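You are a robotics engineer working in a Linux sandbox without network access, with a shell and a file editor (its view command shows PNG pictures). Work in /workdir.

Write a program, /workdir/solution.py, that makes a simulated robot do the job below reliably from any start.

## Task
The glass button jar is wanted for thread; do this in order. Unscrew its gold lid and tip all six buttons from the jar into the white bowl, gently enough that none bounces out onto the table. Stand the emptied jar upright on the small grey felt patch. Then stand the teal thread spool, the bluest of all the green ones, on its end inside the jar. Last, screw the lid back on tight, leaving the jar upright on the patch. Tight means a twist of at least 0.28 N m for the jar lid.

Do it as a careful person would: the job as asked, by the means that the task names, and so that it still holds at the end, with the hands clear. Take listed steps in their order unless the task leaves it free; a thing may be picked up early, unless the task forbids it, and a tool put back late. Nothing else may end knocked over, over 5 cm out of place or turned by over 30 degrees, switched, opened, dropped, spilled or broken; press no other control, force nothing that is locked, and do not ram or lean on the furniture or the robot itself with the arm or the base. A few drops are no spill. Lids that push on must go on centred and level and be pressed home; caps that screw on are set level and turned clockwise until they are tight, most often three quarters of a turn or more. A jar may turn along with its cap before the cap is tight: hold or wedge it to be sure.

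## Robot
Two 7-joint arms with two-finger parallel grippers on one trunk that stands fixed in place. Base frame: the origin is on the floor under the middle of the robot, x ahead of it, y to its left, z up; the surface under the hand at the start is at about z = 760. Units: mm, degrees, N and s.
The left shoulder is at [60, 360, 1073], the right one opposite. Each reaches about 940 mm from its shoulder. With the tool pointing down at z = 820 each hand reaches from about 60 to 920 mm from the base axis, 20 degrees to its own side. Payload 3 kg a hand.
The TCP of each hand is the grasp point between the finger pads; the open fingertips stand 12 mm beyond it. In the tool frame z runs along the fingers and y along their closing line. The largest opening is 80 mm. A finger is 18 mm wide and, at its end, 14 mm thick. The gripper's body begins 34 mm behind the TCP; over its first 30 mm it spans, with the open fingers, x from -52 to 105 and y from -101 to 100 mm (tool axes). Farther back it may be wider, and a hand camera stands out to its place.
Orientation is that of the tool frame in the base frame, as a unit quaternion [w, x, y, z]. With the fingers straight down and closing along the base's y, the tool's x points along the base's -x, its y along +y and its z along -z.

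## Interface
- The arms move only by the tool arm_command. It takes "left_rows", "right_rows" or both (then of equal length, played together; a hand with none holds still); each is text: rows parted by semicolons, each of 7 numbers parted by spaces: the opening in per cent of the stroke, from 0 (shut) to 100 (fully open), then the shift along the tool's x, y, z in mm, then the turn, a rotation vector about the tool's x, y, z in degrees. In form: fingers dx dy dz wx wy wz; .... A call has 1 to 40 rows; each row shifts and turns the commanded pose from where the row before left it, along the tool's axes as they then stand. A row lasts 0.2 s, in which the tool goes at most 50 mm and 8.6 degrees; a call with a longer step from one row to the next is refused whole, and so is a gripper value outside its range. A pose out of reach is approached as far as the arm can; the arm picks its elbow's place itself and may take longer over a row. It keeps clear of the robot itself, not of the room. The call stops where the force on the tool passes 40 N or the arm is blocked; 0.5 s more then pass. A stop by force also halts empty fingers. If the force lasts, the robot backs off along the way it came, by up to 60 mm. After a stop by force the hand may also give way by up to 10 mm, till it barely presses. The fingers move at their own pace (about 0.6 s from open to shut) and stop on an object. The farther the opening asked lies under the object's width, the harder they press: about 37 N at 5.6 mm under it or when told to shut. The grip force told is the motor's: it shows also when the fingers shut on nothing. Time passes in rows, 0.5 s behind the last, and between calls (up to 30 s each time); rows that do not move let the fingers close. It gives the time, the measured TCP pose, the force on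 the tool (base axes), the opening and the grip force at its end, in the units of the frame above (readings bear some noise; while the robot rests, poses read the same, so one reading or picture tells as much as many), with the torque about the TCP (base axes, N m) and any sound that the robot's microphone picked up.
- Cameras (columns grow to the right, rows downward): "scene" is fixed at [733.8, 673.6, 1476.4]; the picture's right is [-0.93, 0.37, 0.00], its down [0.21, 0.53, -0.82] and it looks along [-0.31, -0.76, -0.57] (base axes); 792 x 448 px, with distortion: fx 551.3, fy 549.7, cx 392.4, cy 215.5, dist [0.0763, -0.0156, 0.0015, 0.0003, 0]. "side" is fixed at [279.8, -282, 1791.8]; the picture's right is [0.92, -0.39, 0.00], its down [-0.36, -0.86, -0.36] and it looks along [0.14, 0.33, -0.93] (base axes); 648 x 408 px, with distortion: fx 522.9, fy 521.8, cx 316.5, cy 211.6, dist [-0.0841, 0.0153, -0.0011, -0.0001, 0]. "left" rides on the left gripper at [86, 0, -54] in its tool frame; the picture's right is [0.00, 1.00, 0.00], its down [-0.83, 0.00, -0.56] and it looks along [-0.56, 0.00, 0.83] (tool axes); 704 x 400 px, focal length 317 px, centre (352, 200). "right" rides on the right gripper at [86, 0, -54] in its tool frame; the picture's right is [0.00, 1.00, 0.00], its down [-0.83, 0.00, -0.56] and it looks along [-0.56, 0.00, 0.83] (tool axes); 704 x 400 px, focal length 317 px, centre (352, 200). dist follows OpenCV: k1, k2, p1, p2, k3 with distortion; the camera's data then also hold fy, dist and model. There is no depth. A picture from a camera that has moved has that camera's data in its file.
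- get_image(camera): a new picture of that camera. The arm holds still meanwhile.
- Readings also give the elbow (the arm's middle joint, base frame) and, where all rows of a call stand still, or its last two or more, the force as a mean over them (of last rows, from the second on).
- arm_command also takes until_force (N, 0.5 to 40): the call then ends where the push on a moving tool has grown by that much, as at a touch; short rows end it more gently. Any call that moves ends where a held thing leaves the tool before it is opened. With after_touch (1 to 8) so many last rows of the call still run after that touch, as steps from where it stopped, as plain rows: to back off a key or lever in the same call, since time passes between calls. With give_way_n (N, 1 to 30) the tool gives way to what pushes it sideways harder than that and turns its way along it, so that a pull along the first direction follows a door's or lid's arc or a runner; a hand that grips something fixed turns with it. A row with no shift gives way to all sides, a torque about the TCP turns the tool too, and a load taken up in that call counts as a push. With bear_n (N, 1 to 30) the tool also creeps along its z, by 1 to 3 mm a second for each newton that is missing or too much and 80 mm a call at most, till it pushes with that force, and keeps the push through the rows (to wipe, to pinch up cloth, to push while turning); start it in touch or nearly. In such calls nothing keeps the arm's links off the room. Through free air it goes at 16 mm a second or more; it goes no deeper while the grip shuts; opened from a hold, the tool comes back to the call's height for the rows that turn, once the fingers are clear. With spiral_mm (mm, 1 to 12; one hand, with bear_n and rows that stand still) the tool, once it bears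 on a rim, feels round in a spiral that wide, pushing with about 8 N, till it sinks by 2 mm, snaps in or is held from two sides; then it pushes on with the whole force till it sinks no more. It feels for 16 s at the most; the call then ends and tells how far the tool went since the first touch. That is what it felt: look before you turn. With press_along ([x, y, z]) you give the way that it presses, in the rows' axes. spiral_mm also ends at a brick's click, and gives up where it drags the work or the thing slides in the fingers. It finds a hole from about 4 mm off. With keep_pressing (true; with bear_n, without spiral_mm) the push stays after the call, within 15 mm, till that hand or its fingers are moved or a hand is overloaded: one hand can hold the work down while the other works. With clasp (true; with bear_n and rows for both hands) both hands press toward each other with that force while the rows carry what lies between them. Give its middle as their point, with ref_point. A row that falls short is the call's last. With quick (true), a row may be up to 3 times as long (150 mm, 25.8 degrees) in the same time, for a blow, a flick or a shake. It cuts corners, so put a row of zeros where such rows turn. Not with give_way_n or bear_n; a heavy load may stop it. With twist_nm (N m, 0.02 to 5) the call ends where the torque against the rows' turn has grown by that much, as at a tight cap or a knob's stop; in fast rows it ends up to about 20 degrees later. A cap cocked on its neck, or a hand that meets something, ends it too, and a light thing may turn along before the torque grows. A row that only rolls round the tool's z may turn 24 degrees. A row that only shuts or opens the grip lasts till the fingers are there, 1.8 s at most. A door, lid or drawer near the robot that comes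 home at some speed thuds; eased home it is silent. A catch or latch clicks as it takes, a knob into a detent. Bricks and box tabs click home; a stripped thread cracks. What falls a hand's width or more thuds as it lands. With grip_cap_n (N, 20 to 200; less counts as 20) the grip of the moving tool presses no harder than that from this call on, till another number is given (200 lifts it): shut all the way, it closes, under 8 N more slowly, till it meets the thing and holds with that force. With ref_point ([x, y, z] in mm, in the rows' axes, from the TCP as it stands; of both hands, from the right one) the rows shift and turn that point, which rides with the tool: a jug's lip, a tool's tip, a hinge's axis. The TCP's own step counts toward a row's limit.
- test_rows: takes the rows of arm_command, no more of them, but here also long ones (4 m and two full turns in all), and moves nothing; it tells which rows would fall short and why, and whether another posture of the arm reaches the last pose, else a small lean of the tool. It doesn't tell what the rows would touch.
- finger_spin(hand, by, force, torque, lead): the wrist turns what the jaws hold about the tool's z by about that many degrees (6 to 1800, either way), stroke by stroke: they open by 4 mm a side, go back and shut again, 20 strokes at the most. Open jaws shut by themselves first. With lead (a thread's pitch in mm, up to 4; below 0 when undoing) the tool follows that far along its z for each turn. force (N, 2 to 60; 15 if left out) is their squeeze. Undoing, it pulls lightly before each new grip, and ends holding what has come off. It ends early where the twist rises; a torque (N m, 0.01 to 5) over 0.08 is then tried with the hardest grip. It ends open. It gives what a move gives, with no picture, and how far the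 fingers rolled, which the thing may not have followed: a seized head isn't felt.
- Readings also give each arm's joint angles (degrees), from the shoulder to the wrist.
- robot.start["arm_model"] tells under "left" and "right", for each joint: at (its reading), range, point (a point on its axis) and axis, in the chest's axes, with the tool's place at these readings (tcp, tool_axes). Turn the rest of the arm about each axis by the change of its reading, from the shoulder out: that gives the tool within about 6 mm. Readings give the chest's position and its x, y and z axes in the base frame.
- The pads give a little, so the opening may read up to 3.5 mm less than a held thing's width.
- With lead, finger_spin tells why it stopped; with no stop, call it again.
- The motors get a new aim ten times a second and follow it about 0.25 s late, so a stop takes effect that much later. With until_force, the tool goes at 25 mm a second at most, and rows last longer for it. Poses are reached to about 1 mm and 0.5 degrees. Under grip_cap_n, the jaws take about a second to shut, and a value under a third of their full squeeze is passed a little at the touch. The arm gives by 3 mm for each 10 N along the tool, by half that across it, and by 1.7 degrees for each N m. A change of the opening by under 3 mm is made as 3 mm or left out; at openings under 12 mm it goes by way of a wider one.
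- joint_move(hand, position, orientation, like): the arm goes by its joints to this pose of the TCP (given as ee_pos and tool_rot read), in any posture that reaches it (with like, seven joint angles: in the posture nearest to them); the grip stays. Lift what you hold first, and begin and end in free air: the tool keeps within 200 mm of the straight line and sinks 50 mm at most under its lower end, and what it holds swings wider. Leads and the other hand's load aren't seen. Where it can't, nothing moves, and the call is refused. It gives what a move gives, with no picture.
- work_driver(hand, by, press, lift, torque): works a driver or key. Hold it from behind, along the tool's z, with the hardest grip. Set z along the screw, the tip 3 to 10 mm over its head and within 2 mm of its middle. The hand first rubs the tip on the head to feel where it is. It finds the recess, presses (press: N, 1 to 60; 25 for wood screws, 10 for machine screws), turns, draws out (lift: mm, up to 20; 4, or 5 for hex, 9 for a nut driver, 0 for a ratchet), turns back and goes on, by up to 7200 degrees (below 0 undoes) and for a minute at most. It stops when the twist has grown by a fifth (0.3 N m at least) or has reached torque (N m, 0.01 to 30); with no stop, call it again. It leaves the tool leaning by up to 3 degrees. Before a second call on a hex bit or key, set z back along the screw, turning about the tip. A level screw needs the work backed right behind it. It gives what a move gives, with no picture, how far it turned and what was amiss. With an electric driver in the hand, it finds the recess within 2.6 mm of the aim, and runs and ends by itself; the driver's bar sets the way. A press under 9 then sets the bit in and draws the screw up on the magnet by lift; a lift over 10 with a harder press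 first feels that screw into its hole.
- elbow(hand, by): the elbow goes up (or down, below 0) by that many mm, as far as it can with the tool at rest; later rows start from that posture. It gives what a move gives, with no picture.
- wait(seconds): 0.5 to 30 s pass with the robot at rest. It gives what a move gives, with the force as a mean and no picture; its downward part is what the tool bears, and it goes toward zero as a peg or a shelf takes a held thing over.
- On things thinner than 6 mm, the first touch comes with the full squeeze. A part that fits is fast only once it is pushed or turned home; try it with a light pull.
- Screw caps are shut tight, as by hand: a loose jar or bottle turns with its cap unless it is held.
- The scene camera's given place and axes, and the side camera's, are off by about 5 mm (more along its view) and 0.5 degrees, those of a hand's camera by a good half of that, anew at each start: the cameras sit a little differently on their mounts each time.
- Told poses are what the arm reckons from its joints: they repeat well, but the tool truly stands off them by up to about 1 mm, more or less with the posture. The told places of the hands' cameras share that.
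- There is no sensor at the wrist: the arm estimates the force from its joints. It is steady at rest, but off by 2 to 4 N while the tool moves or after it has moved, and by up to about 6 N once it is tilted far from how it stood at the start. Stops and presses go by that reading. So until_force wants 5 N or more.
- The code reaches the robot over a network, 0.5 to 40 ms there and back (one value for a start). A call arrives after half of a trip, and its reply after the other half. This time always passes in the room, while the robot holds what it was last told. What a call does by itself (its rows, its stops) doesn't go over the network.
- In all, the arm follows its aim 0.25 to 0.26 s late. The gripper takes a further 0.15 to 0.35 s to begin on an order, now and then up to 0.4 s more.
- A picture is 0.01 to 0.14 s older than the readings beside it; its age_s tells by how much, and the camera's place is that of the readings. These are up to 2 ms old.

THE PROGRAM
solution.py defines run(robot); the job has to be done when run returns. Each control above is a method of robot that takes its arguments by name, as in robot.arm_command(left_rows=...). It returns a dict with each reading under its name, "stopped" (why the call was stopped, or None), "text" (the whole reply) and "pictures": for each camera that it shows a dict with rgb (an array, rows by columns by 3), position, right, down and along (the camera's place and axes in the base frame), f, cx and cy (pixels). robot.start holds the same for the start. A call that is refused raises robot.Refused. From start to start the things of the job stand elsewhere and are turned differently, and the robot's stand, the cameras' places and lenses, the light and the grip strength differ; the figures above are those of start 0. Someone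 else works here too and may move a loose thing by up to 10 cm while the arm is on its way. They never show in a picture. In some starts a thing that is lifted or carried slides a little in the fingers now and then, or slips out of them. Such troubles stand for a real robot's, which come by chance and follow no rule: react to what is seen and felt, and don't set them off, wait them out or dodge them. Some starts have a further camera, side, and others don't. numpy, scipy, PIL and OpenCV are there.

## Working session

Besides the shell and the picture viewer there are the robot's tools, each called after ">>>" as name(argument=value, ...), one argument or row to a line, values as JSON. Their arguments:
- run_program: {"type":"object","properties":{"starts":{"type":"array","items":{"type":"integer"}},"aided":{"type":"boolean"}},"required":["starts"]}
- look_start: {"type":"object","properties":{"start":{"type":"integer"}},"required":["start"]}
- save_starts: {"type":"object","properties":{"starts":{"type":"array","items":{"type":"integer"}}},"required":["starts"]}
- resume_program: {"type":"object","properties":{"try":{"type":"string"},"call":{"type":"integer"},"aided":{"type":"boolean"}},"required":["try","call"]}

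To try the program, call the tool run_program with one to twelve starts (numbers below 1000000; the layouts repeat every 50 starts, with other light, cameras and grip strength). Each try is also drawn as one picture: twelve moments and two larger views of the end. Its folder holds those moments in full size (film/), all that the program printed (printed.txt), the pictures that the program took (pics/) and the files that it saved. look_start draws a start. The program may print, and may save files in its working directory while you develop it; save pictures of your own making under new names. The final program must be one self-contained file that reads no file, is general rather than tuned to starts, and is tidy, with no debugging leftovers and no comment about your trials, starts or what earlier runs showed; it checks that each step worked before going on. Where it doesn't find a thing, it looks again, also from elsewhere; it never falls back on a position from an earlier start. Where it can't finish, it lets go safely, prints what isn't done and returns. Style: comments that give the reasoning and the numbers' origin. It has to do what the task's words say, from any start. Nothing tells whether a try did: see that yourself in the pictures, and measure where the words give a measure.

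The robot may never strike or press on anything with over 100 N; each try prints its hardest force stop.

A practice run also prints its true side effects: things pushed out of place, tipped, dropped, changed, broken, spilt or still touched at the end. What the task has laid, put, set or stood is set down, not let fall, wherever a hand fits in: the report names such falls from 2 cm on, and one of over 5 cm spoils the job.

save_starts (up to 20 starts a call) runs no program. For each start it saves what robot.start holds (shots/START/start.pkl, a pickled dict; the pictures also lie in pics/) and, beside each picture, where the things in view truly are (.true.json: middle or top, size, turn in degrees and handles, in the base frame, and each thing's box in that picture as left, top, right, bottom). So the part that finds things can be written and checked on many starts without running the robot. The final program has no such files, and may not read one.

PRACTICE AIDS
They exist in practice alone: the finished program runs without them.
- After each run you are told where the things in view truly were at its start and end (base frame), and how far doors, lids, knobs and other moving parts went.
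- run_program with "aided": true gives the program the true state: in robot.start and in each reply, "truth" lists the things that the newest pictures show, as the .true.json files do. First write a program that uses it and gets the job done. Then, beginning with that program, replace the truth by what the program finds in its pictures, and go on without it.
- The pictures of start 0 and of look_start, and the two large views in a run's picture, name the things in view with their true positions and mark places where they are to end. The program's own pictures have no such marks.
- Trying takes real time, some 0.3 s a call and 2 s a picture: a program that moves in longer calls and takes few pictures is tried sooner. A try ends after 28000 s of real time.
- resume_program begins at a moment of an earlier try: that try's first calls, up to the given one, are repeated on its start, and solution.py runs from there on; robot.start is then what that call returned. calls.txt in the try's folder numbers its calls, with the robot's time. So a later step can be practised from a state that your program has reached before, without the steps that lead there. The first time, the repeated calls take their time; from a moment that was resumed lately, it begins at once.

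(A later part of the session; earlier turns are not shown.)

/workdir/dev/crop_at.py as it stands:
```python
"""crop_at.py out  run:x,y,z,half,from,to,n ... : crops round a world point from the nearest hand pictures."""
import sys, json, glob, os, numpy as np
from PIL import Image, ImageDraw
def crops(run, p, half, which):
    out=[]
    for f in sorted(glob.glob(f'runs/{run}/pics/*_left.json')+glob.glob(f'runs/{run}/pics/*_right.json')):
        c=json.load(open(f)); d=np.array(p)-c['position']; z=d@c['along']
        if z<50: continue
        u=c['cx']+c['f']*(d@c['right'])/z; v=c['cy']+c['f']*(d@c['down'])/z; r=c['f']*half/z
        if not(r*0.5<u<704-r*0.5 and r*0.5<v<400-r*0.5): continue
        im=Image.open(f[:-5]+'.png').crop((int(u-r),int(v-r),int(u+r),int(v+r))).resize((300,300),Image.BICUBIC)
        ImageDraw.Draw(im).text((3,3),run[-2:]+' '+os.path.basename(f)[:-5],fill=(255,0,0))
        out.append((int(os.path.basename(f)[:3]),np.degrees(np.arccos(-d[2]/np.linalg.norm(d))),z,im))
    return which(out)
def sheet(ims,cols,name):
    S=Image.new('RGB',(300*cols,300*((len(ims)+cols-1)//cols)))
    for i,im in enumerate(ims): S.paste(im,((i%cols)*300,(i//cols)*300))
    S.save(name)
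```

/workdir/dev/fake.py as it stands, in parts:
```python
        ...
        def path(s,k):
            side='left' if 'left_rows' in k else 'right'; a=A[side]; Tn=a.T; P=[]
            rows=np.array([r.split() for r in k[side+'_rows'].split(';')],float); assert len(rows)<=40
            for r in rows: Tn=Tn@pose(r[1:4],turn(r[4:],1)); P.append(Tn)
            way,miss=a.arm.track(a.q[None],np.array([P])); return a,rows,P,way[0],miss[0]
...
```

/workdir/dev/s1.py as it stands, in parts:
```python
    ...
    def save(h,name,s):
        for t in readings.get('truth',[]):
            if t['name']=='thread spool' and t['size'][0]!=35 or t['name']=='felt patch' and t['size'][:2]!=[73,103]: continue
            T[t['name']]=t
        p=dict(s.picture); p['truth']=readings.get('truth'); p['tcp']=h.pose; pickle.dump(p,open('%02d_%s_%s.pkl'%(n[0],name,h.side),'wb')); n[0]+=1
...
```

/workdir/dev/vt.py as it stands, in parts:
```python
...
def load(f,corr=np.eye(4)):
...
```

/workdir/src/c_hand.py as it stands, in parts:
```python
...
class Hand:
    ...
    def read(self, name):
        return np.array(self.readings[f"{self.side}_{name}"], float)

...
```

>>> run_program(
  starts=[460,461,462,463,464,465,466,467,468,469],
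)

```text
start 460: the program ran to its end; ended at 482 s after 328 calls; force stops 0; side effects: none; picture: runs/106_start460/film.png
truly, at the start (base frame, mm): button jar middle [267.0, 134.0, 809.0], turned 86.0 degrees; damping bowl middle [401.0, 80.0, 786.0], turned -164.0 degrees; button middle [278.0, 126.0, 766.0], turned 166.0 degrees; button middle [255.0, 142.0, 769.0], turned -154.0 degrees; button middle [266.0, 120.0, 769.0], turned -114.0 degrees; felt patch middle [376.0, 470.0, 761.0], turned -143.0 degrees; thread spool middle [758.0, 189.0, 778.0], turned 31.0 degrees; stitch length dial middle [644.0, 701.0, 978.0], turned to -20.0 degrees (shut -60.0, open 60.0); jar lid middle [267.0, 134.0, 854.0], turned 86.0 degrees; bobbin winder shaft middle [695.0, 690.0, 1039.0], turned to 0.0 degrees (shut 0.0, open 360.0); handwheel middle [705.0, 631.0, 975.0], turned to -0.0 degrees (shut 0.0, open 360.0); bobbin winder lever middle [687.0, 742.0, 1043.0], slid to 0.0 (shut 0.0, open 20.0); stitch pattern dial middle [644.0, 701.0, 895.0], turned to -60.0 degrees (shut -60.0, open 60.0); lint roller middle [619.0, 446.0, 785.0], turned 1.0 degrees; felt patch middle [570.0, 535.0, 761.0], turned -85.0 degrees; power switch middle [605.0, 711.0, 796.0], slid to 0.0 (shut 0.0, open 22.0)
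truly, at the end (base frame, mm): button jar middle [376.0, 469.0, 812.0], turned 120.0 degrees; damping bowl middle [401.0, 80.0, 786.0], turned -164.0 degrees; button middle [385.0, 92.0, 773.0], turned -153.0 degrees; button middle [408.0, 63.0, 769.0], turned -128.0 degrees; button middle [403.0, 93.0, 772.0], turned -134.0 degrees; button middle [424.0, 85.0, 772.0], turned -155.0 degrees; button middle [381.0, 83.0, 774.0], turned -48.0 degrees; felt patch middle [377.0, 469.0, 761.0], turned -143.0 degrees; thread spool middle [377.0, 470.0, 795.0], turned -146.0 degrees; jar lid middle [376.0, 469.0, 857.0], turned -104.0 degrees; stitch length dial middle [644.0, 701.0, 978.0], turned to -20.0 degrees (shut -60.0, open 60.0)
truly, parts that move: stitch length dial turns from -60 (shut) to 60 (open) degrees: -20 at the start, -20 to -20 on the way, -20 at the end; bobbin winder shaft turns from 0 (shut) to 360 (open) degrees: 0 at the start, 0 to 0 on the way, 0 at the end; handwheel turns from 0 (shut) to 360 (open) degrees: -0 at the start, -0 to -0 on the way, -0 at the end; bobbin winder lever slides from 0 (shut) to 20 (open) mm: 0 at the start, 0 to 0 on the way, 0 at the end; stitch pattern dial turns from -60 (shut) to 60 (open) degrees: -60 at the start, -60 to -60 on the way, -60 at the end; power switch slides from 0 (shut) to 22 (open) mm: 0 at the start, 0 to 0 on the way, 0 at the end; snap press lever turns from 0 (shut) to 32 (open) degrees: -0 at the start, -0 to -0 on the way, -0 at the end; press ram slides from 0 (shut) to 39 (open) mm: -0 at the start, -0 to -0 on the way, -0 at the end
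The lid is tightened to about 0.83 N m.
Done.

start 461: the program ran to its end; ended at 660 s after 450 calls; force stops 0; side effects: none; picture: runs/106_start461/film.png
truly, at the start (base frame, mm): button jar middle [206.0, -6.0, 809.0], turned 170.0 degrees; damping bowl middle [327.0, -196.0, 786.0], turned 15.0 degrees; button middle [192.0, -4.0, 766.0], turned 170.0 degrees; button middle [211.0, -19.0, 766.0], turned -150.0 degrees; button middle [197.0, -17.0, 769.0], turned -70.0 degrees; button middle [201.0, 7.0, 769.0], turned 10.0 degrees; felt patch middle [396.0, 453.0, 761.0], turned 163.0 degrees; thread spool middle [708.0, 139.0, 778.0], turned 31.0 degrees; snap press lever middle [712.0, -210.0, 1070.0], turned to -0.0 degrees (shut 0.0, open 32.0); press ram middle [772.0, -210.0, 922.0], slid to -0.0 (shut 0.0, open 39.0); handwheel middle [655.0, 581.0, 975.0], turned to -0.0 degrees (shut 0.0, open 360.0); bobbin winder shaft middle [645.0, 640.0, 1039.0], turned to 0.0 degrees (shut 0.0, open 360.0); stitch length dial middle [594.0, 651.0, 978.0], turned to -20.0 degrees (shut -60.0, open 60.0); bobbin winder lever middle [637.0, 692.0, 1043.0], slid to 0.0 (shut 0.0, open 20.0); sticky tape roll middle [642.0, -283.0, 805.0], turned -8.0 degrees; lint roller middle [569.0, 396.0, 785.0], turned 1.0 degrees
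truly, at the end (base frame, mm): button jar middle [400.0, 453.0, 812.0], turned -73.0 degrees; damping bowl middle [327.0, -196.0, 786.0], turned 15.0 degrees; button middle [331.0, -177.0, 769.0], turned 15.0 degrees; button middle [341.0, -197.0, 772.0], turned -152.0 degrees; button middle [344.0, -222.0, 774.0], turned -87.0 degrees; button middle [313.0, -212.0, 771.0], turned -125.0 degrees; button middle [311.0, -186.0, 769.0], turned 92.0 degrees; button middle [333.0, -204.0, 769.0], turned -41.0 degrees; felt patch middle [397.0, 456.0, 761.0], turned 163.0 degrees; thread spool middle [398.0, 453.0, 795.0], turned -23.0 degrees; jar lid middle [400.0, 453.0, 857.0], turned 137.0 degrees; stitch length dial middle [594.0, 651.0, 978.0], turned to -20.0 degrees (shut -60.0, open 60.0); bobbin winder shaft middle [645.0, 640.0, 1039.0], turned to 0.0 degrees (shut 0.0, open 360.0); bobbin winder lever middle [637.0, 692.0, 1043.0], slid to 0.0 (shut 0.0, open 20.0); handwheel middle [655.0, 581.0, 975.0], turned to -0.0 degrees (shut 0.0, open 360.0); stitch pattern dial middle [594.0, 651.0, 895.0], turned to -60.0 degrees (shut -60.0, open 60.0)
truly, parts that move: snap press lever turns from 0 (shut) to 32 (open) degrees: -0 at the start, -0 to -0 on the way, -0 at the end; press ram slides from 0 (shut) to 39 (open) mm: -0 at the start, -0 to -0 on the way, -0 at the end; handwheel turns from 0 (shut) to 360 (open) degrees: -0 at the start, -0 to -0 on the way, -0 at the end; bobbin winder shaft turns from 0 (shut) to 360 (open) degrees: 0 at the start, 0 to 0 on the way, 0 at the end; stitch length dial turns from -60 (shut) to 60 (open) degrees: -20 at the start, -20 to -20 on the way, -20 at the end; bobbin winder lever slides from 0 (shut) to 20 (open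) mm: 0 at the start, 0 to 0 on the way, 0 at the end; stitch pattern dial turns from -60 (shut) to 60 (open) degrees: -60 at the start, -60 to -60 on the way, -60 at the end; power switch slides from 0 (shut) to 22 (open) mm: 0 at the start, 0 to 0 on the way, 0 at the end
While unscrewing the lid: the left arm cannot get there
While unscrewing the lid: the left arm cannot get there
While standing the spool in the jar: the spool slipped
While letting go: the left hand was stopped: stopped in row 1 (left hand): the held thing left the tool; the commanded pose is now the measured one
The lid is tightened to about 0.74 N m.
Done.

start 462: the program ran to its end; ended at 520 s after 350 calls; force stops 0; side effects: lint roller was pushed out of place; picture: runs/106_start462/film.png
truly, at the start (base frame, mm): button jar middle [512.0, 75.0, 809.0], turned 0.0 degrees; damping bowl middle [312.0, -317.0, 786.0], turned 104.0 degrees; button middle [526.0, 75.0, 766.0], turned 0.0 degrees; button middle [505.0, 87.0, 766.0], turned 40.0 degrees; button middle [505.0, 63.0, 766.0], turned 80.0 degrees; button middle [519.0, 87.0, 769.0], turned 120.0 degrees; button middle [498.0, 75.0, 769.0], turned 160.0 degrees; button middle [519.0, 63.0, 769.0], turned -160.0 degrees; felt patch middle [419.0, 407.0, 761.0], turned -139.0 degrees; thread spool middle [758.0, 89.0, 778.0], turned 31.0 degrees; handwheel middle [705.0, 531.0, 975.0], turned to -0.0 degrees (shut 0.0, open 360.0); bobbin winder shaft middle [695.0, 590.0, 1039.0], turned to 0.0 degrees (shut 0.0, open 360.0); snap press lever middle [762.0, -260.0, 1070.0], turned to -0.0 degrees (shut 0.0, open 32.0); stitch length dial middle [644.0, 601.0, 978.0], turned to -20.0 degrees (shut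 -60.0, open 60.0); bobbin winder lever middle [687.0, 642.0, 1043.0], slid to 0.0 (shut 0.0, open 20.0); lint roller middle [619.0, 346.0, 785.0], turned 1.0 degrees
truly, at the end (base frame, mm): button jar middle [420.0, 408.0, 812.0], turned 66.0 degrees; damping bowl middle [312.0, -317.0, 786.0], turned 104.0 degrees; button middle [301.0, -306.0, 772.0], turned 28.0 degrees; button middle [300.0, -334.0, 771.0], turned 174.0 degrees; button middle [323.0, -333.0, 769.0], turned -22.0 degrees; button middle [307.0, -335.0, 774.0], turned -143.0 degrees; button middle [310.0, -315.0, 769.0], turned 129.0 degrees; button middle [331.0, -323.0, 772.0], turned 81.0 degrees; felt patch middle [419.0, 407.0, 761.0], turned -139.0 degrees; thread spool middle [420.0, 408.0, 795.0], turned -150.0 degrees; jar lid middle [420.0, 408.0, 857.0], turned 157.0 degrees; stitch length dial middle [644.0, 601.0, 978.0], turned to -20.0 degrees (shut -60.0, open 60.0); bobbin winder shaft middle [695.0, 590.0, 1039.0], turned to 0.0 degrees (shut 0.0, open 360.0); bobbin winder lever middle [687.0, 642.0, 1043.0], slid to 0.0 (shut 0.0, open 20.0); stitch pattern dial middle [644.0, 601.0, 895.0], turned to -60.0 degrees (shut -60.0, open 60.0); handwheel middle [705.0, 531.0, 975.0], turned to -0.0 degrees (shut 0.0, open 360.0)
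truly, parts that move: handwheel turns from 0 (shut) to 360 (open) degrees: -0 at the start, -0 to -0 on the way, -0 at the end; bobbin winder shaft turns from 0 (shut) to 360 (open) degrees: 0 at the start, 0 to 0 on the way, 0 at the end; snap press lever turns from 0 (shut) to 32 (open) degrees: -0 at the start, -0 to -0 on the way, -0 at the end; stitch length dial turns from -60 (shut) to 60 (open) degrees: -20 at the start, -20 to -20 on the way, -20 at the end; bobbin winder lever slides from 0 (shut) to 20 (open) mm: 0 at the start, 0 to 0 on the way, 0 at the end; press ram slides from 0 (shut) to 39 (open) mm: -0 at the start, -0 to -0 on the way, -0 at the end; stitch pattern dial turns from -60 (shut) to 60 (open) degrees: -60 at the start, -60 to -60 on the way, -60 at the end; power switch slides from 0 (shut) to 22 (open) mm: 0 at the start, 0 to 0 on the way, 0 at the end
While standing the spool in the jar: the left arm was stopped: stopped (left hand): the held thing left the tool; the commanded pose is now the measured one
The lid is tightened to about 0.67 N m.
Done.

start 463: the program ran to its end; ended at 483 s after 324 calls; force stops 0; side effects: none; picture: runs/106_start463/film.png
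truly, at the start (base frame, mm): button jar middle [473.0, 200.0, 809.0], turned 2.0 degrees; damping bowl middle [390.0, -202.0, 786.0], turned -91.0 degrees; button middle [487.0, 200.0, 766.0], turned 2.0 degrees; button middle [466.0, 212.0, 766.0], turned 42.0 degrees; button middle [466.0, 188.0, 766.0], turned 82.0 degrees; button middle [480.0, 212.0, 769.0], turned 122.0 degrees; button middle [459.0, 200.0, 769.0], turned 162.0 degrees; button middle [480.0, 188.0, 769.0], turned -158.0 degrees; felt patch middle [308.0, 336.0, 761.0], turned 99.0 degrees; thread spool middle [758.0, 189.0, 778.0], turned 31.0 degrees; jar lid middle [473.0, 200.0, 854.0], turned 2.0 degrees; snap press lever middle [762.0, -160.0, 1070.0], turned to -0.0 degrees (shut 0.0, open 32.0); lint roller middle [619.0, 446.0, 785.0], turned 1.0 degrees; moss green thread spool middle [568.0, 328.0, 775.0], turned 34.0 degrees; forest green thread spool middle [596.0, 345.0, 775.0], turned 33.0 degrees; handwheel middle [705.0, 631.0, 975.0], turned to -0.0 degrees (shut 0.0, open 360.0)
truly, at the end (base frame, mm): button jar middle [306.0, 340.0, 812.0], turned 106.0 degrees; damping bowl middle [390.0, -202.0, 786.0], turned -91.0 degrees; button middle [384.0, -217.0, 772.0], turned -54.0 degrees; button middle [391.0, -218.0, 769.0], turned -48.0 degrees; button middle [379.0, -199.0, 769.0], turned 27.0 degrees; button middle [395.0, -195.0, 771.0], turned 128.0 degrees; button middle [416.0, -192.0, 773.0], turned -5.0 degrees; button middle [385.0, -216.0, 776.0], turned 56.0 degrees; felt patch middle [308.0, 336.0, 761.0], turned 99.0 degrees; thread spool middle [305.0, 340.0, 795.0], turned -125.0 degrees; jar lid middle [306.0, 340.0, 857.0], turned 110.0 degrees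; stitch length dial middle [644.0, 701.0, 978.0], turned to -20.0 degrees (shut -60.0, open 60.0)
truly, parts that move: snap press lever turns from 0 (shut) to 32 (open) degrees: -0 at the start, -0 to -0 on the way, -0 at the end; handwheel turns from 0 (shut) to 360 (open) degrees: -0 at the start, -0 to -0 on the way, -0 at the end; press ram slides from 0 (shut) to 39 (open) mm: -0 at the start, -0 to -0 on the way, -0 at the end; lint roller drum turns from 0 (shut) to 360 (open) degrees: 0 at the start, 0 to 0 on the way, 0 at the end; stitch length dial turns from -60 (shut) to 60 (open) degrees: -20 at the start, -20 to -20 on the way, -20 at the end; stitch pattern dial turns from -60 (shut) to 60 (open) degrees: -60 at the start, -60 to -60 on the way, -60 at the end; power switch slides from 0 (shut) to 22 (open) mm: 0 at the start, 0 to 0 on the way, 0 at the end
The lid is tightened to about 0.75 N m.
Done.

start 464: the program ran to its end; ended at 487 s after 315 calls; force stops 0; side effects: none; picture: runs/106_start464/film.png
truly, at the start (base frame, mm): button jar middle [544.0, 23.0, 809.0], turned -4.0 degrees; damping bowl middle [413.0, -293.0, 786.0], turned 147.0 degrees; button middle [558.0, 22.0, 766.0], turned -4.0 degrees; button middle [538.0, 35.0, 766.0], turned 36.0 degrees; button middle [536.0, 12.0, 766.0], turned 76.0 degrees; button middle [552.0, 34.0, 769.0], turned 116.0 degrees; button middle [530.0, 24.0, 769.0], turned 156.0 degrees; button middle [550.0, 11.0, 769.0], turned -164.0 degrees; felt patch middle [463.0, 396.0, 761.0], turned 179.0 degrees; thread spool middle [758.0, 139.0, 778.0], turned 31.0 degrees; snap press lever middle [762.0, -210.0, 1070.0], turned to -0.0 degrees (shut 0.0,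 open 32.0); jar lid middle [544.0, 23.0, 854.0], turned -4.0 degrees; moss green thread spool middle [568.0, 278.0, 775.0], turned 34.0 degrees; forest green thread spool middle [596.0, 295.0, 775.0], turned 33.0 degrees; forest green thread spool middle [601.0, 194.0, 775.0], turned 33.0 degrees; forest green thread spool middle [628.0, 208.0, 775.0], turned 33.0 degrees
truly, at the end (base frame, mm): button jar middle [460.0, 394.0, 812.0], turned 19.0 degrees; damping bowl middle [413.0, -293.0, 786.0], turned 147.0 degrees; button middle [407.0, -281.0, 771.0], turned 76.0 degrees; button middle [412.0, -311.0, 769.0], turned 25.0 degrees; button middle [422.0, -289.0, 769.0], turned -166.0 degrees; button middle [427.0, -312.0, 776.0], turned 32.0 degrees; button middle [420.0, -310.0, 772.0], turned 115.0 degrees; button middle [432.0, -291.0, 772.0], turned 33.0 degrees; felt patch middle [465.0, 397.0, 761.0], turned 179.0 degrees; thread spool middle [461.0, 395.0, 795.0], turned -147.0 degrees; jar lid middle [460.0, 394.0, 857.0], turned 143.0 degrees; stitch length dial middle [644.0, 651.0, 978.0], turned to -20.0 degrees (shut -60.0, open 60.0); bobbin winder shaft middle [695.0, 640.0, 1039.0], turned to 0.0 degrees (shut 0.0, open 360.0); bobbin winder lever middle [687.0, 692.0, 1043.0], slid to 0.0 (shut 0.0, open 20.0); handwheel middle [705.0, 581.0, 975.0], turned to -0.0 degrees (shut 0.0, open 360.0)
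truly, parts that move: snap press lever turns from 0 (shut) to 32 (open) degrees: -0 at the start, -0 to -0 on the way, -0 at the end; press ram slides from 0 (shut) to 39 (open) mm: -0 at the start, -0 to -0 on the way, -0 at the end; handwheel turns from 0 (shut) to 360 (open) degrees: -0 at the start, -0 to -0 on the way, -0 at the end; lint roller drum turns from 0 (shut) to 360 (open) degrees: 0 at the start, 0 to 0 on the way, 0 at the end; stitch length dial turns from -60 (shut) to 60 (open) degrees: -20 at the start, -20 to -20 on the way, -20 at the end; bobbin winder shaft turns from 0 (shut) to 360 (open) degrees: 0 at the start, 0 to 0 on the way, 0 at the end; bobbin winder lever slides from 0 (shut) to 20 (open) mm: 0 at the start, 0 to 0 on the way, 0 at the end; stitch pattern dial turns from -60 (shut) to 60 (open) degrees: -60 at the start, -60 to -60 on the way, -60 at the end
The lid is tightened to about 1.11 N m.
Done.

start 465: the program ran to its end; ended at 548 s after 372 calls; force stops 0; side effects: none; picture: runs/106_start465/film.png
truly, at the start (base frame, mm): button jar middle [338.0, -183.0, 809.0], turned 40.0 degrees; damping bowl middle [467.0, -358.0, 786.0], turned -75.0 degrees; button middle [349.0, -174.0, 766.0], turned 40.0 degrees; button middle [325.0, -178.0, 766.0], turned 80.0 degrees; button middle [340.0, -197.0, 766.0], turned 120.0 degrees; button middle [336.0, -169.0, 769.0], turned 160.0 degrees; felt patch middle [483.0, 88.0, 761.0], turned 163.0 degrees; thread spool middle [808.0, 89.0, 778.0], turned 31.0 degrees; taped bottle green thread spool middle [659.0, 66.0, 777.0], turned 34.0 degrees; leaf green thread spool middle [690.0, 19.0, 777.0], turned 33.0 degrees; jar lid middle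 [338.0, -183.0, 854.0], turned 40.0 degrees; taped bottle green thread spool middle [686.0, 86.0, 777.0], turned 34.0 degrees; snap press lever middle [812.0, -260.0, 1070.0], turned to -0.0 degrees (shut 0.0, open 32.0); forest green thread spool middle [651.0, 144.0, 775.0], turned 33.0 degrees; taped jade green thread spool middle [714.0, 106.0, 777.0], turned 34.0 degrees; jade green thread spool middle [745.0, 58.0, 778.0], turned 32.0 degrees
truly, at the end (base frame, mm): button jar middle [483.0, 87.0, 812.0], turned 49.0 degrees; damping bowl middle [467.0, -358.0, 786.0], turned -75.0 degrees; button middle [475.0, -375.0, 772.0], turned -64.0 degrees; button middle [474.0, -373.0, 769.0], turned 70.0 degrees; button middle [453.0, -367.0, 772.0], turned -7.0 degrees; button middle [450.0, -359.0, 769.0], turned 10.0 degrees; button middle [485.0, -351.0, 769.0], turned 103.0 degrees; button middle [465.0, -340.0, 769.0], turned -28.0 degrees; felt patch middle [485.0, 88.0, 761.0], turned 163.0 degrees; thread spool middle [483.0, 86.0, 795.0], turned 163.0 degrees; stitch length dial middle [694.0, 601.0, 978.0], turned to -20.0 degrees (shut -60.0, open 60.0)
truly, parts that move: snap press lever turns from 0 (shut) to 32 (open) degrees: -0 at the start, -0 to -0 on the way, -0 at the end; handwheel turns from 0 (shut) to 360 (open) degrees: -0 at the start, -0 to -0 on the way, -0 at the end; stitch length dial turns from -60 (shut) to 60 (open) degrees: -20 at the start, -20 to -20 on the way, -20 at the end; bobbin winder shaft turns from 0 (shut) to 360 (open) degrees: 0 at the start, 0 to 0 on the way, 0 at the end; bobbin winder lever slides from 0 (shut) to 20 (open) mm: 0 at the start, 0 to 0 on the way, 0 at the end; lint roller drum turns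 from 0 (shut) to 360 (open) degrees: 0 at the start, 0 to 0 on the way, 0 at the end; press ram slides from 0 (shut) to 39 (open) mm: -0 at the start, -0 to -0 on the way, -0 at the end
While unscrewing the lid: the left hand was stopped: stopped in row 2 (left hand): the arm was blocked (arm near the other arm); the commanded pose is now the measured one
The lid is tightened to about 0.61 N m.
Done.

start 466: the program ran to its end; ended at 522 s after 349 calls; force stops 0; side effects: none; picture: runs/106_start466/film.png
truly, at the start (base frame, mm): button jar middle [300.0, 230.0, 809.0], turned 94.0 degrees; damping bowl middle [286.0, -24.0, 786.0], turned -3.0 degrees; button middle [312.0, 224.0, 766.0], turned 174.0 degrees; button middle [301.0, 216.0, 769.0], turned -106.0 degrees; felt patch middle [301.0, 336.0, 761.0], turned 101.0 degrees; thread spool middle [758.0, 89.0, 778.0], turned 31.0 degrees; stitch length dial middle [644.0, 601.0, 978.0], turned to -20.0 degrees (shut -60.0, open 60.0); bobbin winder shaft middle [695.0, 590.0, 1039.0], turned to 0.0 degrees (shut 0.0, open 360.0); handwheel middle [705.0, 531.0, 975.0], turned to -0.0 degrees (shut 0.0, open 360.0); bobbin winder lever middle [687.0, 642.0, 1043.0], slid to 0.0 (shut 0.0, open 20.0); jar lid middle [300.0, 230.0, 854.0], turned 94.0 degrees; stitch pattern dial middle [644.0, 601.0, 895.0], turned to -60.0 degrees (shut -60.0, open 60.0); taped bottle green thread spool middle [609.0, 66.0, 777.0], turned 34.0 degrees; taped bottle green thread spool middle [636.0, 86.0, 777.0], turned 34.0 degrees; leaf green thread spool middle [640.0, 19.0, 777.0], turned 33.0 degrees; forest green thread spool middle [601.0, 144.0, 775.0], turned 33.0 degrees
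truly, at the end (base frame, mm): button jar middle [300.0, 332.0, 812.0], turned 58.0 degrees; damping bowl middle [286.0, -24.0, 786.0], turned -3.0 degrees; button middle [297.0, -41.0, 773.0], turned 41.0 degrees; button middle [281.0, -28.0, 769.0], turned 116.0 degrees; button middle [290.0, -6.0, 769.0], turned 14.0 degrees; button middle [275.0, -26.0, 772.0], turned 42.0 degrees; button middle [307.0, -21.0, 772.0], turned -130.0 degrees; button middle [303.0, -34.0, 772.0], turned -85.0 degrees; felt patch middle [303.0, 336.0, 761.0], turned 101.0 degrees; thread spool middle [301.0, 331.0, 795.0], turned -106.0 degrees; jar lid middle [300.0, 332.0, 857.0], turned 134.0 degrees; stitch length dial middle [644.0, 601.0, 978.0], turned to -20.0 degrees (shut -60.0, open 60.0); bobbin winder shaft middle [695.0, 590.0, 1039.0], turned to 0.0 degrees (shut 0.0, open 360.0); bobbin winder lever middle [687.0, 642.0, 1043.0], slid to 0.0 (shut 0.0, open 20.0); stitch pattern dial middle [644.0, 601.0, 895.0], turned to -60.0 degrees (shut -60.0, open 60.0); handwheel middle [705.0, 531.0, 975.0], turned to -0.0 degrees (shut 0.0, open 360.0)
truly, parts that move: stitch length dial turns from -60 (shut) to 60 (open) degrees: -20 at the start, -20 to -20 on the way, -20 at the end; bobbin winder shaft turns from 0 (shut) to 360 (open) degrees: 0 at the start, 0 to 0 on the way, 0 at the end; handwheel turns from 0 (shut) to 360 (open) degrees: -0 at the start, -0 to -0 on the way, -0 at the end; bobbin winder lever slides from 0 (shut) to 20 (open) mm: 0 at the start, 0 to 0 on the way, 0 at the end; stitch pattern dial turns from -60 (shut) to 60 (open) degrees: -60 at the start, -60 to -60 on the way, -60 at the end; snap press lever turns from 0 (shut) to 32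 (open) degrees: -0 at the start, -0 to -0 on the way, -0 at the end; press ram slides from 0 (shut) to 39 (open) mm: -0 at the start, -0 to -0 on the way, -0 at the end; lint roller drum turns from 0 (shut) to 360 (open) degrees: 0 at the start, 0 to 0 on the way, 0 at the end
The lid is tightened to about 0.80 N m.
Done.

start 467: the program ran to its end; ended at 542 s after 363 calls; force stops 0; side effects: none; picture: runs/106_start467/film.png
truly, at the start (base frame, mm): button jar middle [576.0, -90.0, 809.0], turned -10.0 degrees; damping bowl middle [335.0, -138.0, 786.0], turned -107.0 degrees; button middle [590.0, -92.0, 766.0], turned -10.0 degrees; button middle [571.0, -77.0, 766.0], turned 30.0 degrees; button middle [567.0, -101.0, 766.0], turned 70.0 degrees; button middle [585.0, -79.0, 769.0], turned 110.0 degrees; button middle [562.0, -88.0, 769.0], turned 150.0 degrees; button middle [581.0, -103.0, 769.0], turned -170.0 degrees; felt patch middle [365.0, 198.0, 761.0], turned -88.0 degrees; thread spool middle [758.0, 139.0, 778.0], turned 31.0 degrees; snap press lever middle [762.0, -210.0, 1070.0], turned to -0.0 degrees (shut 0.0, open 32.0); jar lid middle [576.0, -90.0, 854.0], turned -10.0 degrees; tailors chalk middle [552.0, -269.0, 763.0], turned -70.0 degrees; sticky tape roll middle [692.0, -283.0, 805.0], turned -8.0 degrees; tape dispenser middle [670.0, -280.0, 787.0], turned -8.0 degrees; sponge middle [665.0, -370.0, 776.0]
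truly, at the end (base frame, mm): button jar middle [367.0, 199.0, 812.0], turned -49.0 degrees; damping bowl middle [335.0, -138.0, 786.0], turned -107.0 degrees; button middle [340.0, -130.0, 772.0], turned -141.0 degrees; button middle [347.0, -159.0, 776.0], turned 29.0 degrees; button middle [325.0, -128.0, 769.0], turned 87.0 degrees; button middle [340.0, -156.0, 772.0], turned 11.0 degrees; button middle [331.0, -152.0, 769.0], turned -150.0 degrees; button middle [352.0, -145.0, 769.0], turned -165.0 degrees; felt patch middle [366.0, 200.0, 761.0], turned -88.0 degrees; thread spool middle [368.0, 198.0, 795.0], turned 150.0 degrees; stitch length dial middle [644.0, 651.0, 978.0], turned to -20.0 degrees (shut -60.0, open 60.0); jar lid middle [367.0, 199.0, 857.0], turned 175.0 degrees; bobbin winder shaft middle [695.0, 640.0, 1039.0], turned to 0.0 degrees (shut 0.0, open 360.0); handwheel middle [705.0, 581.0, 975.0], turned to -0.0 degrees (shut 0.0, open 360.0)
truly, parts that move: snap press lever turns from 0 (shut) to 32 (open) degrees: -0 at the start, -0 to -0 on the way, -0 at the end; handwheel turns from 0 (shut) to 360 (open) degrees: -0 at the start, -0 to -0 on the way, -0 at the end; press ram slides from 0 (shut) to 39 (open) mm: -0 at the start, -0 to -0 on the way, -0 at the end; lint roller drum turns from 0 (shut) to 360 (open) degrees: 0 at the start, 0 to 0 on the way, 0 at the end; stitch length dial turns from -60 (shut) to 60 (open) degrees: -20 at the start, -20 to -20 on the way, -20 at the end; bobbin winder shaft turns from 0 (shut) to 360 (open) degrees: 0 at the start, 0 to 0 on the way, 0 at the end; stitch pattern dial turns from -60 (shut) to 60 (open) degrees: -60 at the start, -60 to -60 on the way, -60 at the end
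While unscrewing the lid: the right hand met something on the table
The lid is tightened to about 0.64 N m.
Done.

start 468: the program ran to its end; ended at 468 s after 315 calls; force stops 0; side effects: none; picture: runs/106_start468/film.png
truly, at the start (base frame, mm): button jar middle [398.0, -122.0, 809.0], turned -9.0 degrees; damping bowl middle [500.0, 4.0, 786.0], turned 176.0 degrees; button middle [412.0, -124.0, 766.0], turned -9.0 degrees; button middle [393.0, -109.0, 766.0], turned 31.0 degrees; button middle [389.0, -133.0, 766.0], turned 71.0 degrees; button middle [407.0, -111.0, 769.0], turned 111.0 degrees; button middle [384.0, -120.0, 769.0], turned 151.0 degrees; felt patch middle [408.0, 280.0, 761.0], turned -125.0 degrees; thread spool middle [758.0, 89.0, 778.0], turned 31.0 degrees; snap press lever middle [762.0, -260.0, 1070.0], turned to -0.0 degrees (shut 0.0, open 32.0); moss green thread spool middle [568.0, 228.0, 775.0], turned 34.0 degrees; forest green thread spool middle [596.0, 245.0, 775.0], turned 33.0 degrees; forest green thread spool middle [601.0, 144.0, 775.0], turned 33.0 degrees; forest green thread spool middle [628.0, 158.0, 775.0], turned 33.0 degrees; taped forest green thread spool middle [654.0, 176.0, 776.0], turned 33.0 degrees; lint roller middle [619.0, 346.0, 785.0], turned 1.0 degrees
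truly, at the end (base frame, mm): button jar middle [403.0, 280.0, 812.0], turned -73.0 degrees; damping bowl middle [500.0, 4.0, 786.0], turned 176.0 degrees; button middle [495.0, 22.0, 772.0], turned 34.0 degrees; button middle [509.0, 6.0, 773.0], turned -114.0 degrees; button middle [530.0, -5.0, 777.0], turned -62.0 degrees; button middle [509.0, -13.0, 771.0], turned -12.0 degrees; button middle [484.0, 17.0, 771.0], turned -155.0 degrees; felt patch middle [408.0, 283.0, 761.0], turned -125.0 degrees; thread spool middle [403.0, 280.0, 795.0], turned -151.0 degrees; jar lid middle [403.0, 280.0, 857.0], turned 33.0 degrees; stitch length dial middle [644.0, 601.0, 978.0], turned to -20.0 degrees (shut -60.0, open 60.0); bobbin winder shaft middle [695.0, 590.0, 1039.0], turned to 0.0 degrees (shut 0.0, open 360.0); bobbin winder lever middle [687.0, 642.0, 1043.0], slid to 0.0 (shut 0.0, open 20.0); handwheel middle [705.0, 531.0, 975.0], turned to -0.0 degrees (shut 0.0, open 360.0)
truly, parts that move: snap press lever turns from 0 (shut) to 32 (open) degrees: -0 at the start, -0 to -0 on the way, -0 at the end; press ram slides from 0 (shut) to 39 (open) mm: -0 at the start, -0 to -0 on the way, -0 at the end; handwheel turns from 0 (shut) to 360 (open) degrees: -0 at the start, -0 to -0 on the way, -0 at the end; bobbin winder shaft turns from 0 (shut) to 360 (open) degrees: 0 at the start, 0 to 0 on the way, 0 at the end; stitch length dial turns from -60 (shut) to 60 (open) degrees: -20 at the start, -20 to -20 on the way, -20 at the end; lint roller drum turns from 0 (shut) to 360 (open) degrees: 0 at the start, 0 to 0 on the way, 0 at the end; stitch pattern dial turns from -60 (shut) to 60 (open) degrees: -60 at the start, -60 to -60 on the way, -60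 at the end; bobbin winder lever slides from 0 (shut) to 20 (open) mm: 0 at the start, 0 to 0 on the way, 0 at the end
The lid is tightened to about 0.75 N m.
Done.

start 469: the program ran to its end; ended at 495 s after 331 calls; force stops 0; side effects: none; picture: runs/106_start469/film.png
truly, at the start (base frame, mm): button jar middle [544.0, 190.0, 809.0], turned -11.0 degrees; damping bowl middle [628.0, -114.0, 786.0], turned -22.0 degrees; button middle [558.0, 187.0, 766.0], turned -11.0 degrees; button middle [540.0, 203.0, 766.0], turned 29.0 degrees; button middle [535.0, 180.0, 766.0], turned 69.0 degrees; button middle [553.0, 200.0, 769.0], turned 109.0 degrees; button middle [531.0, 193.0, 769.0], turned 149.0 degrees; button middle [548.0, 177.0, 769.0], turned -171.0 degrees; felt patch middle [347.0, 349.0, 761.0], turned 103.0 degrees; thread spool middle [808.0, 139.0, 778.0], turned 31.0 degrees; snap press lever middle [812.0, -210.0, 1070.0], turned to -0.0 degrees (shut 0.0, open 32.0); press ram middle [872.0, -210.0, 922.0], slid to -0.0 (shut 0.0, open 39.0); jar lid middle [544.0, 190.0, 854.0], turned -11.0 degrees; handwheel middle [755.0, 581.0, 975.0], turned to -0.0 degrees (shut 0.0, open 360.0); stitch length dial middle [694.0, 651.0, 978.0], turned to -20.0 degrees (shut -60.0, open 60.0); lint roller middle [669.0, 396.0, 785.0], turned 1.0 degrees
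truly, at the end (base frame, mm): button jar middle [349.0, 351.0, 812.0], turned 14.0 degrees; damping bowl middle [628.0, -114.0, 786.0], turned -22.0 degrees; button middle [630.0, -95.0, 773.0], turned 29.0 degrees; button middle [632.0, -91.0, 776.0], turned 109.0 degrees; button middle [629.0, -123.0, 772.0], turned -99.0 degrees; button middle [645.0, -119.0, 772.0], turned 179.0 degrees; button middle [615.0, -101.0, 769.0], turned -126.0 degrees; button middle [645.0, -105.0, 769.0], turned 106.0 degrees; felt patch middle [349.0, 349.0, 761.0], turned 103.0 degrees; thread spool middle [349.0, 349.0, 795.0], turned -125.0 degrees; jar lid middle [349.0, 351.0, 857.0], turned 168.0 degrees
truly, parts that move: snap press lever turns from 0 (shut) to 32 (open) degrees: -0 at the start, -0 to -0 on the way, -0 at the end; press ram slides from 0 (shut) to 39 (open) mm: -0 at the start, -0 to -0 on the way, -0 at the end; handwheel turns from 0 (shut) to 360 (open) degrees: -0 at the start, -0 to -0 on the way, -0 at the end; stitch length dial turns from -60 (shut) to 60 (open) degrees: -20 at the start, -20 to -20 on the way, -20 at the end; lint roller drum turns from 0 (shut) to 360 (open) degrees: 0 at the start, 0 to 0 on the way, 0 at the end; stitch pattern dial turns from -60 (shut) to 60 (open) degrees: -60 at the start, -60 to -60 on the way, -60 at the end; power switch slides from 0 (shut) to 22 (open) mm: 0 at the start, 0 to 0 on the way, 0 at the end
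The lid is tightened to about 0.84 N m.
Done.
```

```bash
cd /workdir; ls runs/106_start462/film; grep -n -i -E "stopped|left the" runs/106_start462/calls.txt | cut -c1-200 | head; sed -n 195,260p runs/106_start462/calls.txt | cut -c1-190
```

```text
00_0s.png
01_29s.png
02_52s.png
03_75s.png
04_98s.png
05_130s.png
06_178s.png
07_225s.png
08_284s.png
09_350s.png
10_432s.png
11_520s.png
195 311.6 s joint_move
196 311.6 s get_image
197 313.0 s arm_command
198 314.9 s joint_move
199 314.9 s get_image
200 315.7 s arm_command
201 318.0 s arm_command
202 319.6 s arm_command
203 321.3 s arm_command
204 321.4 s get_image
205 323.1 s joint_move
206 324.6 s wait
207 325.9 s arm_command
208 327.1 s arm_command
209 328.9 s joint_move
210 330.8 s joint_move
211 332.5 s joint_move
212 332.5 s get_image
213 334.0 s joint_move
214 334.0 s get_image
215 334.9 s joint_move
216 335.0 s get_image
217 336.6 s joint_move
218 336.6 s get_image
219 338.5 s joint_move
220 340.2 s joint_move
221 340.3 s get_image
222 341.7 s joint_move
223 341.8 s get_image
224 343.3 s joint_move
225 343.3 s get_image
226 344.6 s arm_command
227 346.1 s joint_move
228 347.5 s joint_move
229 349.2 s joint_move
230 349.3 s get_image
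231 350.2 s arm_command
232 352.6 s arm_command
233 354.5 s arm_command
234 356.3 s arm_command
235 356.3 s get_image
236 358.6 s joint_move
237 359.5 s arm_command
238 361.5 s joint_move
239 363.2 s joint_move
240 365.2 s joint_move
241 367.2 s joint_move
242 367.2 s get_image
243 367.3 s get_image
244 368.2 s arm_command
245 368.2 s get_image
246 368.2 s get_image
247 369.1 s arm_command
248 369.2 s get_image
249 369.2 s get_image
250 372.1 s arm_command
251 373.3 s arm_command
252 374.6 s arm_command
253 377.4 s joint_move
254 379.4 s joint_move
255 381.8 s joint_move
256 383.5 s joint_move
257 385.1 s joint_move
258 386.7 s joint_move
259 386.7 s get_image
260 387.9 s joint_move
```

View /workdir/runs/106_start462/film.png

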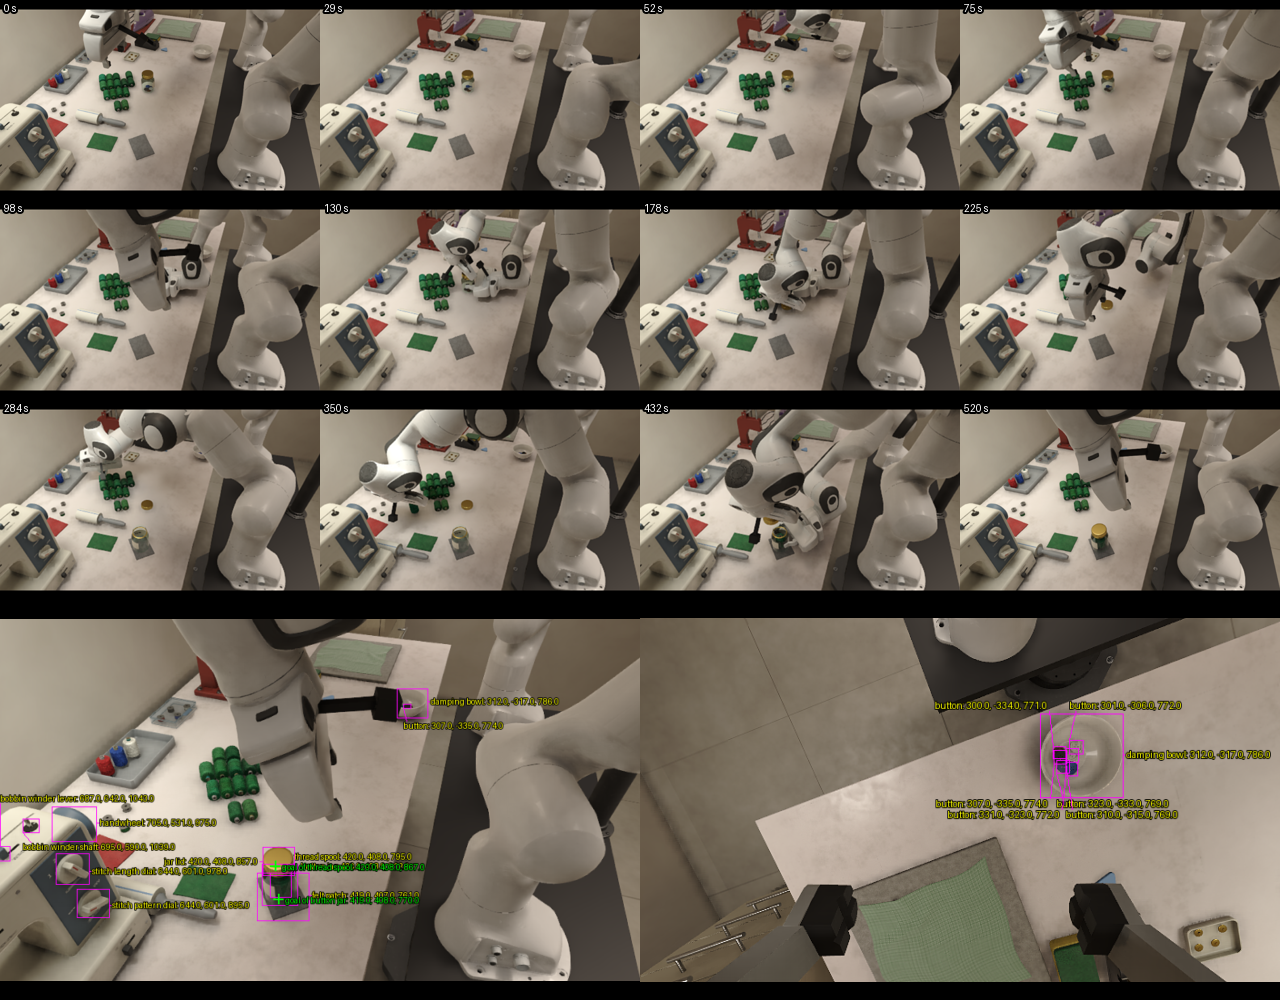

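```bash
cd /workdir && ls runs/106_start462/pics | grep png | awk -F_ '$1>200 && $1<275' | tr '\n' ' '; python3 - <<'EOF'
import json,glob,os
from PIL import Image, ImageDraw
fs=[f for f in sorted(glob.glob('runs/106_start462/pics/*_left.png')) if 215<int(os.path.basename(f)[:3])<262]
print()
for f in fs:
    c=json.load(open(f[:-4]+'.json')); print(os.path.basename(f),[round(x) for x in c['position']],[round(x,2) for x in c['along']])
EOF
```

```text
203_left.png 206_left.png 213_left.png 216_left.png 222_left.png 230_left.png 233_left.png 239_left.png 248_left.png 250_left.png 252_left.png 254_left.png 257_left.png 259_left.png 261_left.png 266_left.png 272_left.png 
216_left.png [735, 175, 892] [0.29, -0.48, -0.83]
222_left.png [736, 175, 907] [0.28, -0.48, -0.83]
230_left.png [813, 336, 951] [-0.31, -0.54, -0.79]
233_left.png [760, 245, 920] [-0.04, -0.06, -1.0]
239_left.png [762, 251, 936] [-0.04, -0.06, -1.0]
248_left.png [361, 395, 1044] [0.33, 0.07, -0.94]
250_left.png [376, 407, 1026] [0.39, -0.0, -0.92]
252_left.png [376, 408, 1025] [0.39, 0.0, -0.92]
254_left.png [421, 408, 1062] [0.07, -0.12, -0.99]
257_left.png [736, 295, 972] [0.19, -0.34, -0.92]
259_left.png [762, 198, 972] [0.0, 0.12, -0.99]
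261_left.png [687, 195, 951] [0.0, 0.38, -0.93]
```

```bash
cd /workdir && python3 - <<'EOF'
import json,glob,os
from PIL import Image, ImageDraw
ns=[233,239,257,259,261,266]
S=Image.new('RGB',(528*3,300*2))
for i,n in enumerate(ns):
    im=Image.open(f'runs/106_start462/pics/{n}_left.png').resize((528,300)); ImageDraw.Draw(im).text((3,3),str(n),fill=(255,0,0))
    S.paste(im,((i%3)*528,(i//3)*300))
S.save('/tmp/s462.png')
EOF
```

```text
(no output)
```

View /tmp/s462.png

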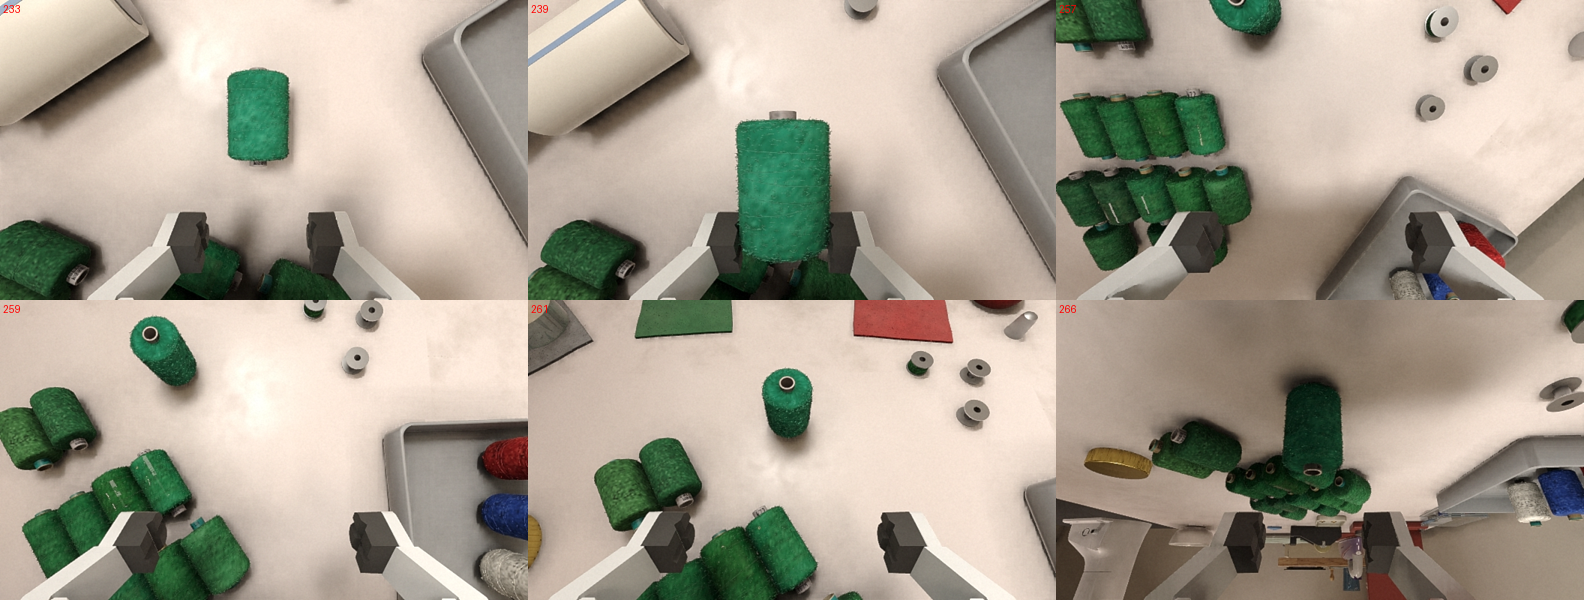

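```bash
cd /workdir; cat > /tmp/chk5.py <<'EOF'
exec(open('dev/crop_at.py').read())
B={460:(401,80),461:(327,-196),462:(312,-317),463:(390,-202),464:(413,-293),465:(467,-358),466:(286,-24),467:(335,-138),468:(500,4),469:(628,-114)}
J={460:(376,469),461:(400,453),462:(420,408),463:(306,340),464:(460,394),465:(483,87),466:(300,332),467:(367,199),468:(403,280),469:(349,351)}
ims=[]
for s in (460,468):
    def sel(o):
        o=[x for x in o if x[0]>160 and x[1]<35]
        o.sort(key=lambda x:x[2]); return [x[3] for x in o[:1]]
    ims+=crops(f'106_start{s}',(*B[s],772),45,sel)
for s in J:
    ims+=crops(f'106_start{s}',(*J[s],815),75,lambda o:[x[3] for x in o[-1:]])
sheet(ims,6,'/tmp/b106.png')
from PIL import Image
Image.open('/tmp/b106.png').resize((1500,500)).save('/tmp/b106.png')
EOF
python3 /tmp/chk5.py
```

```text
(no output)
```

View /tmp/b106.png

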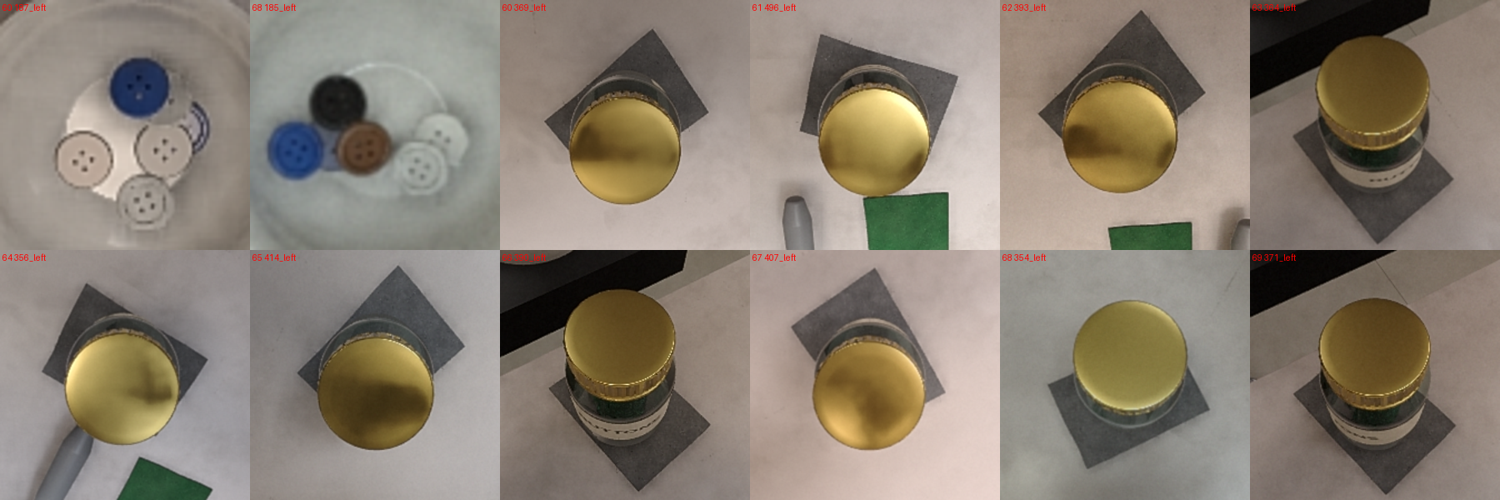

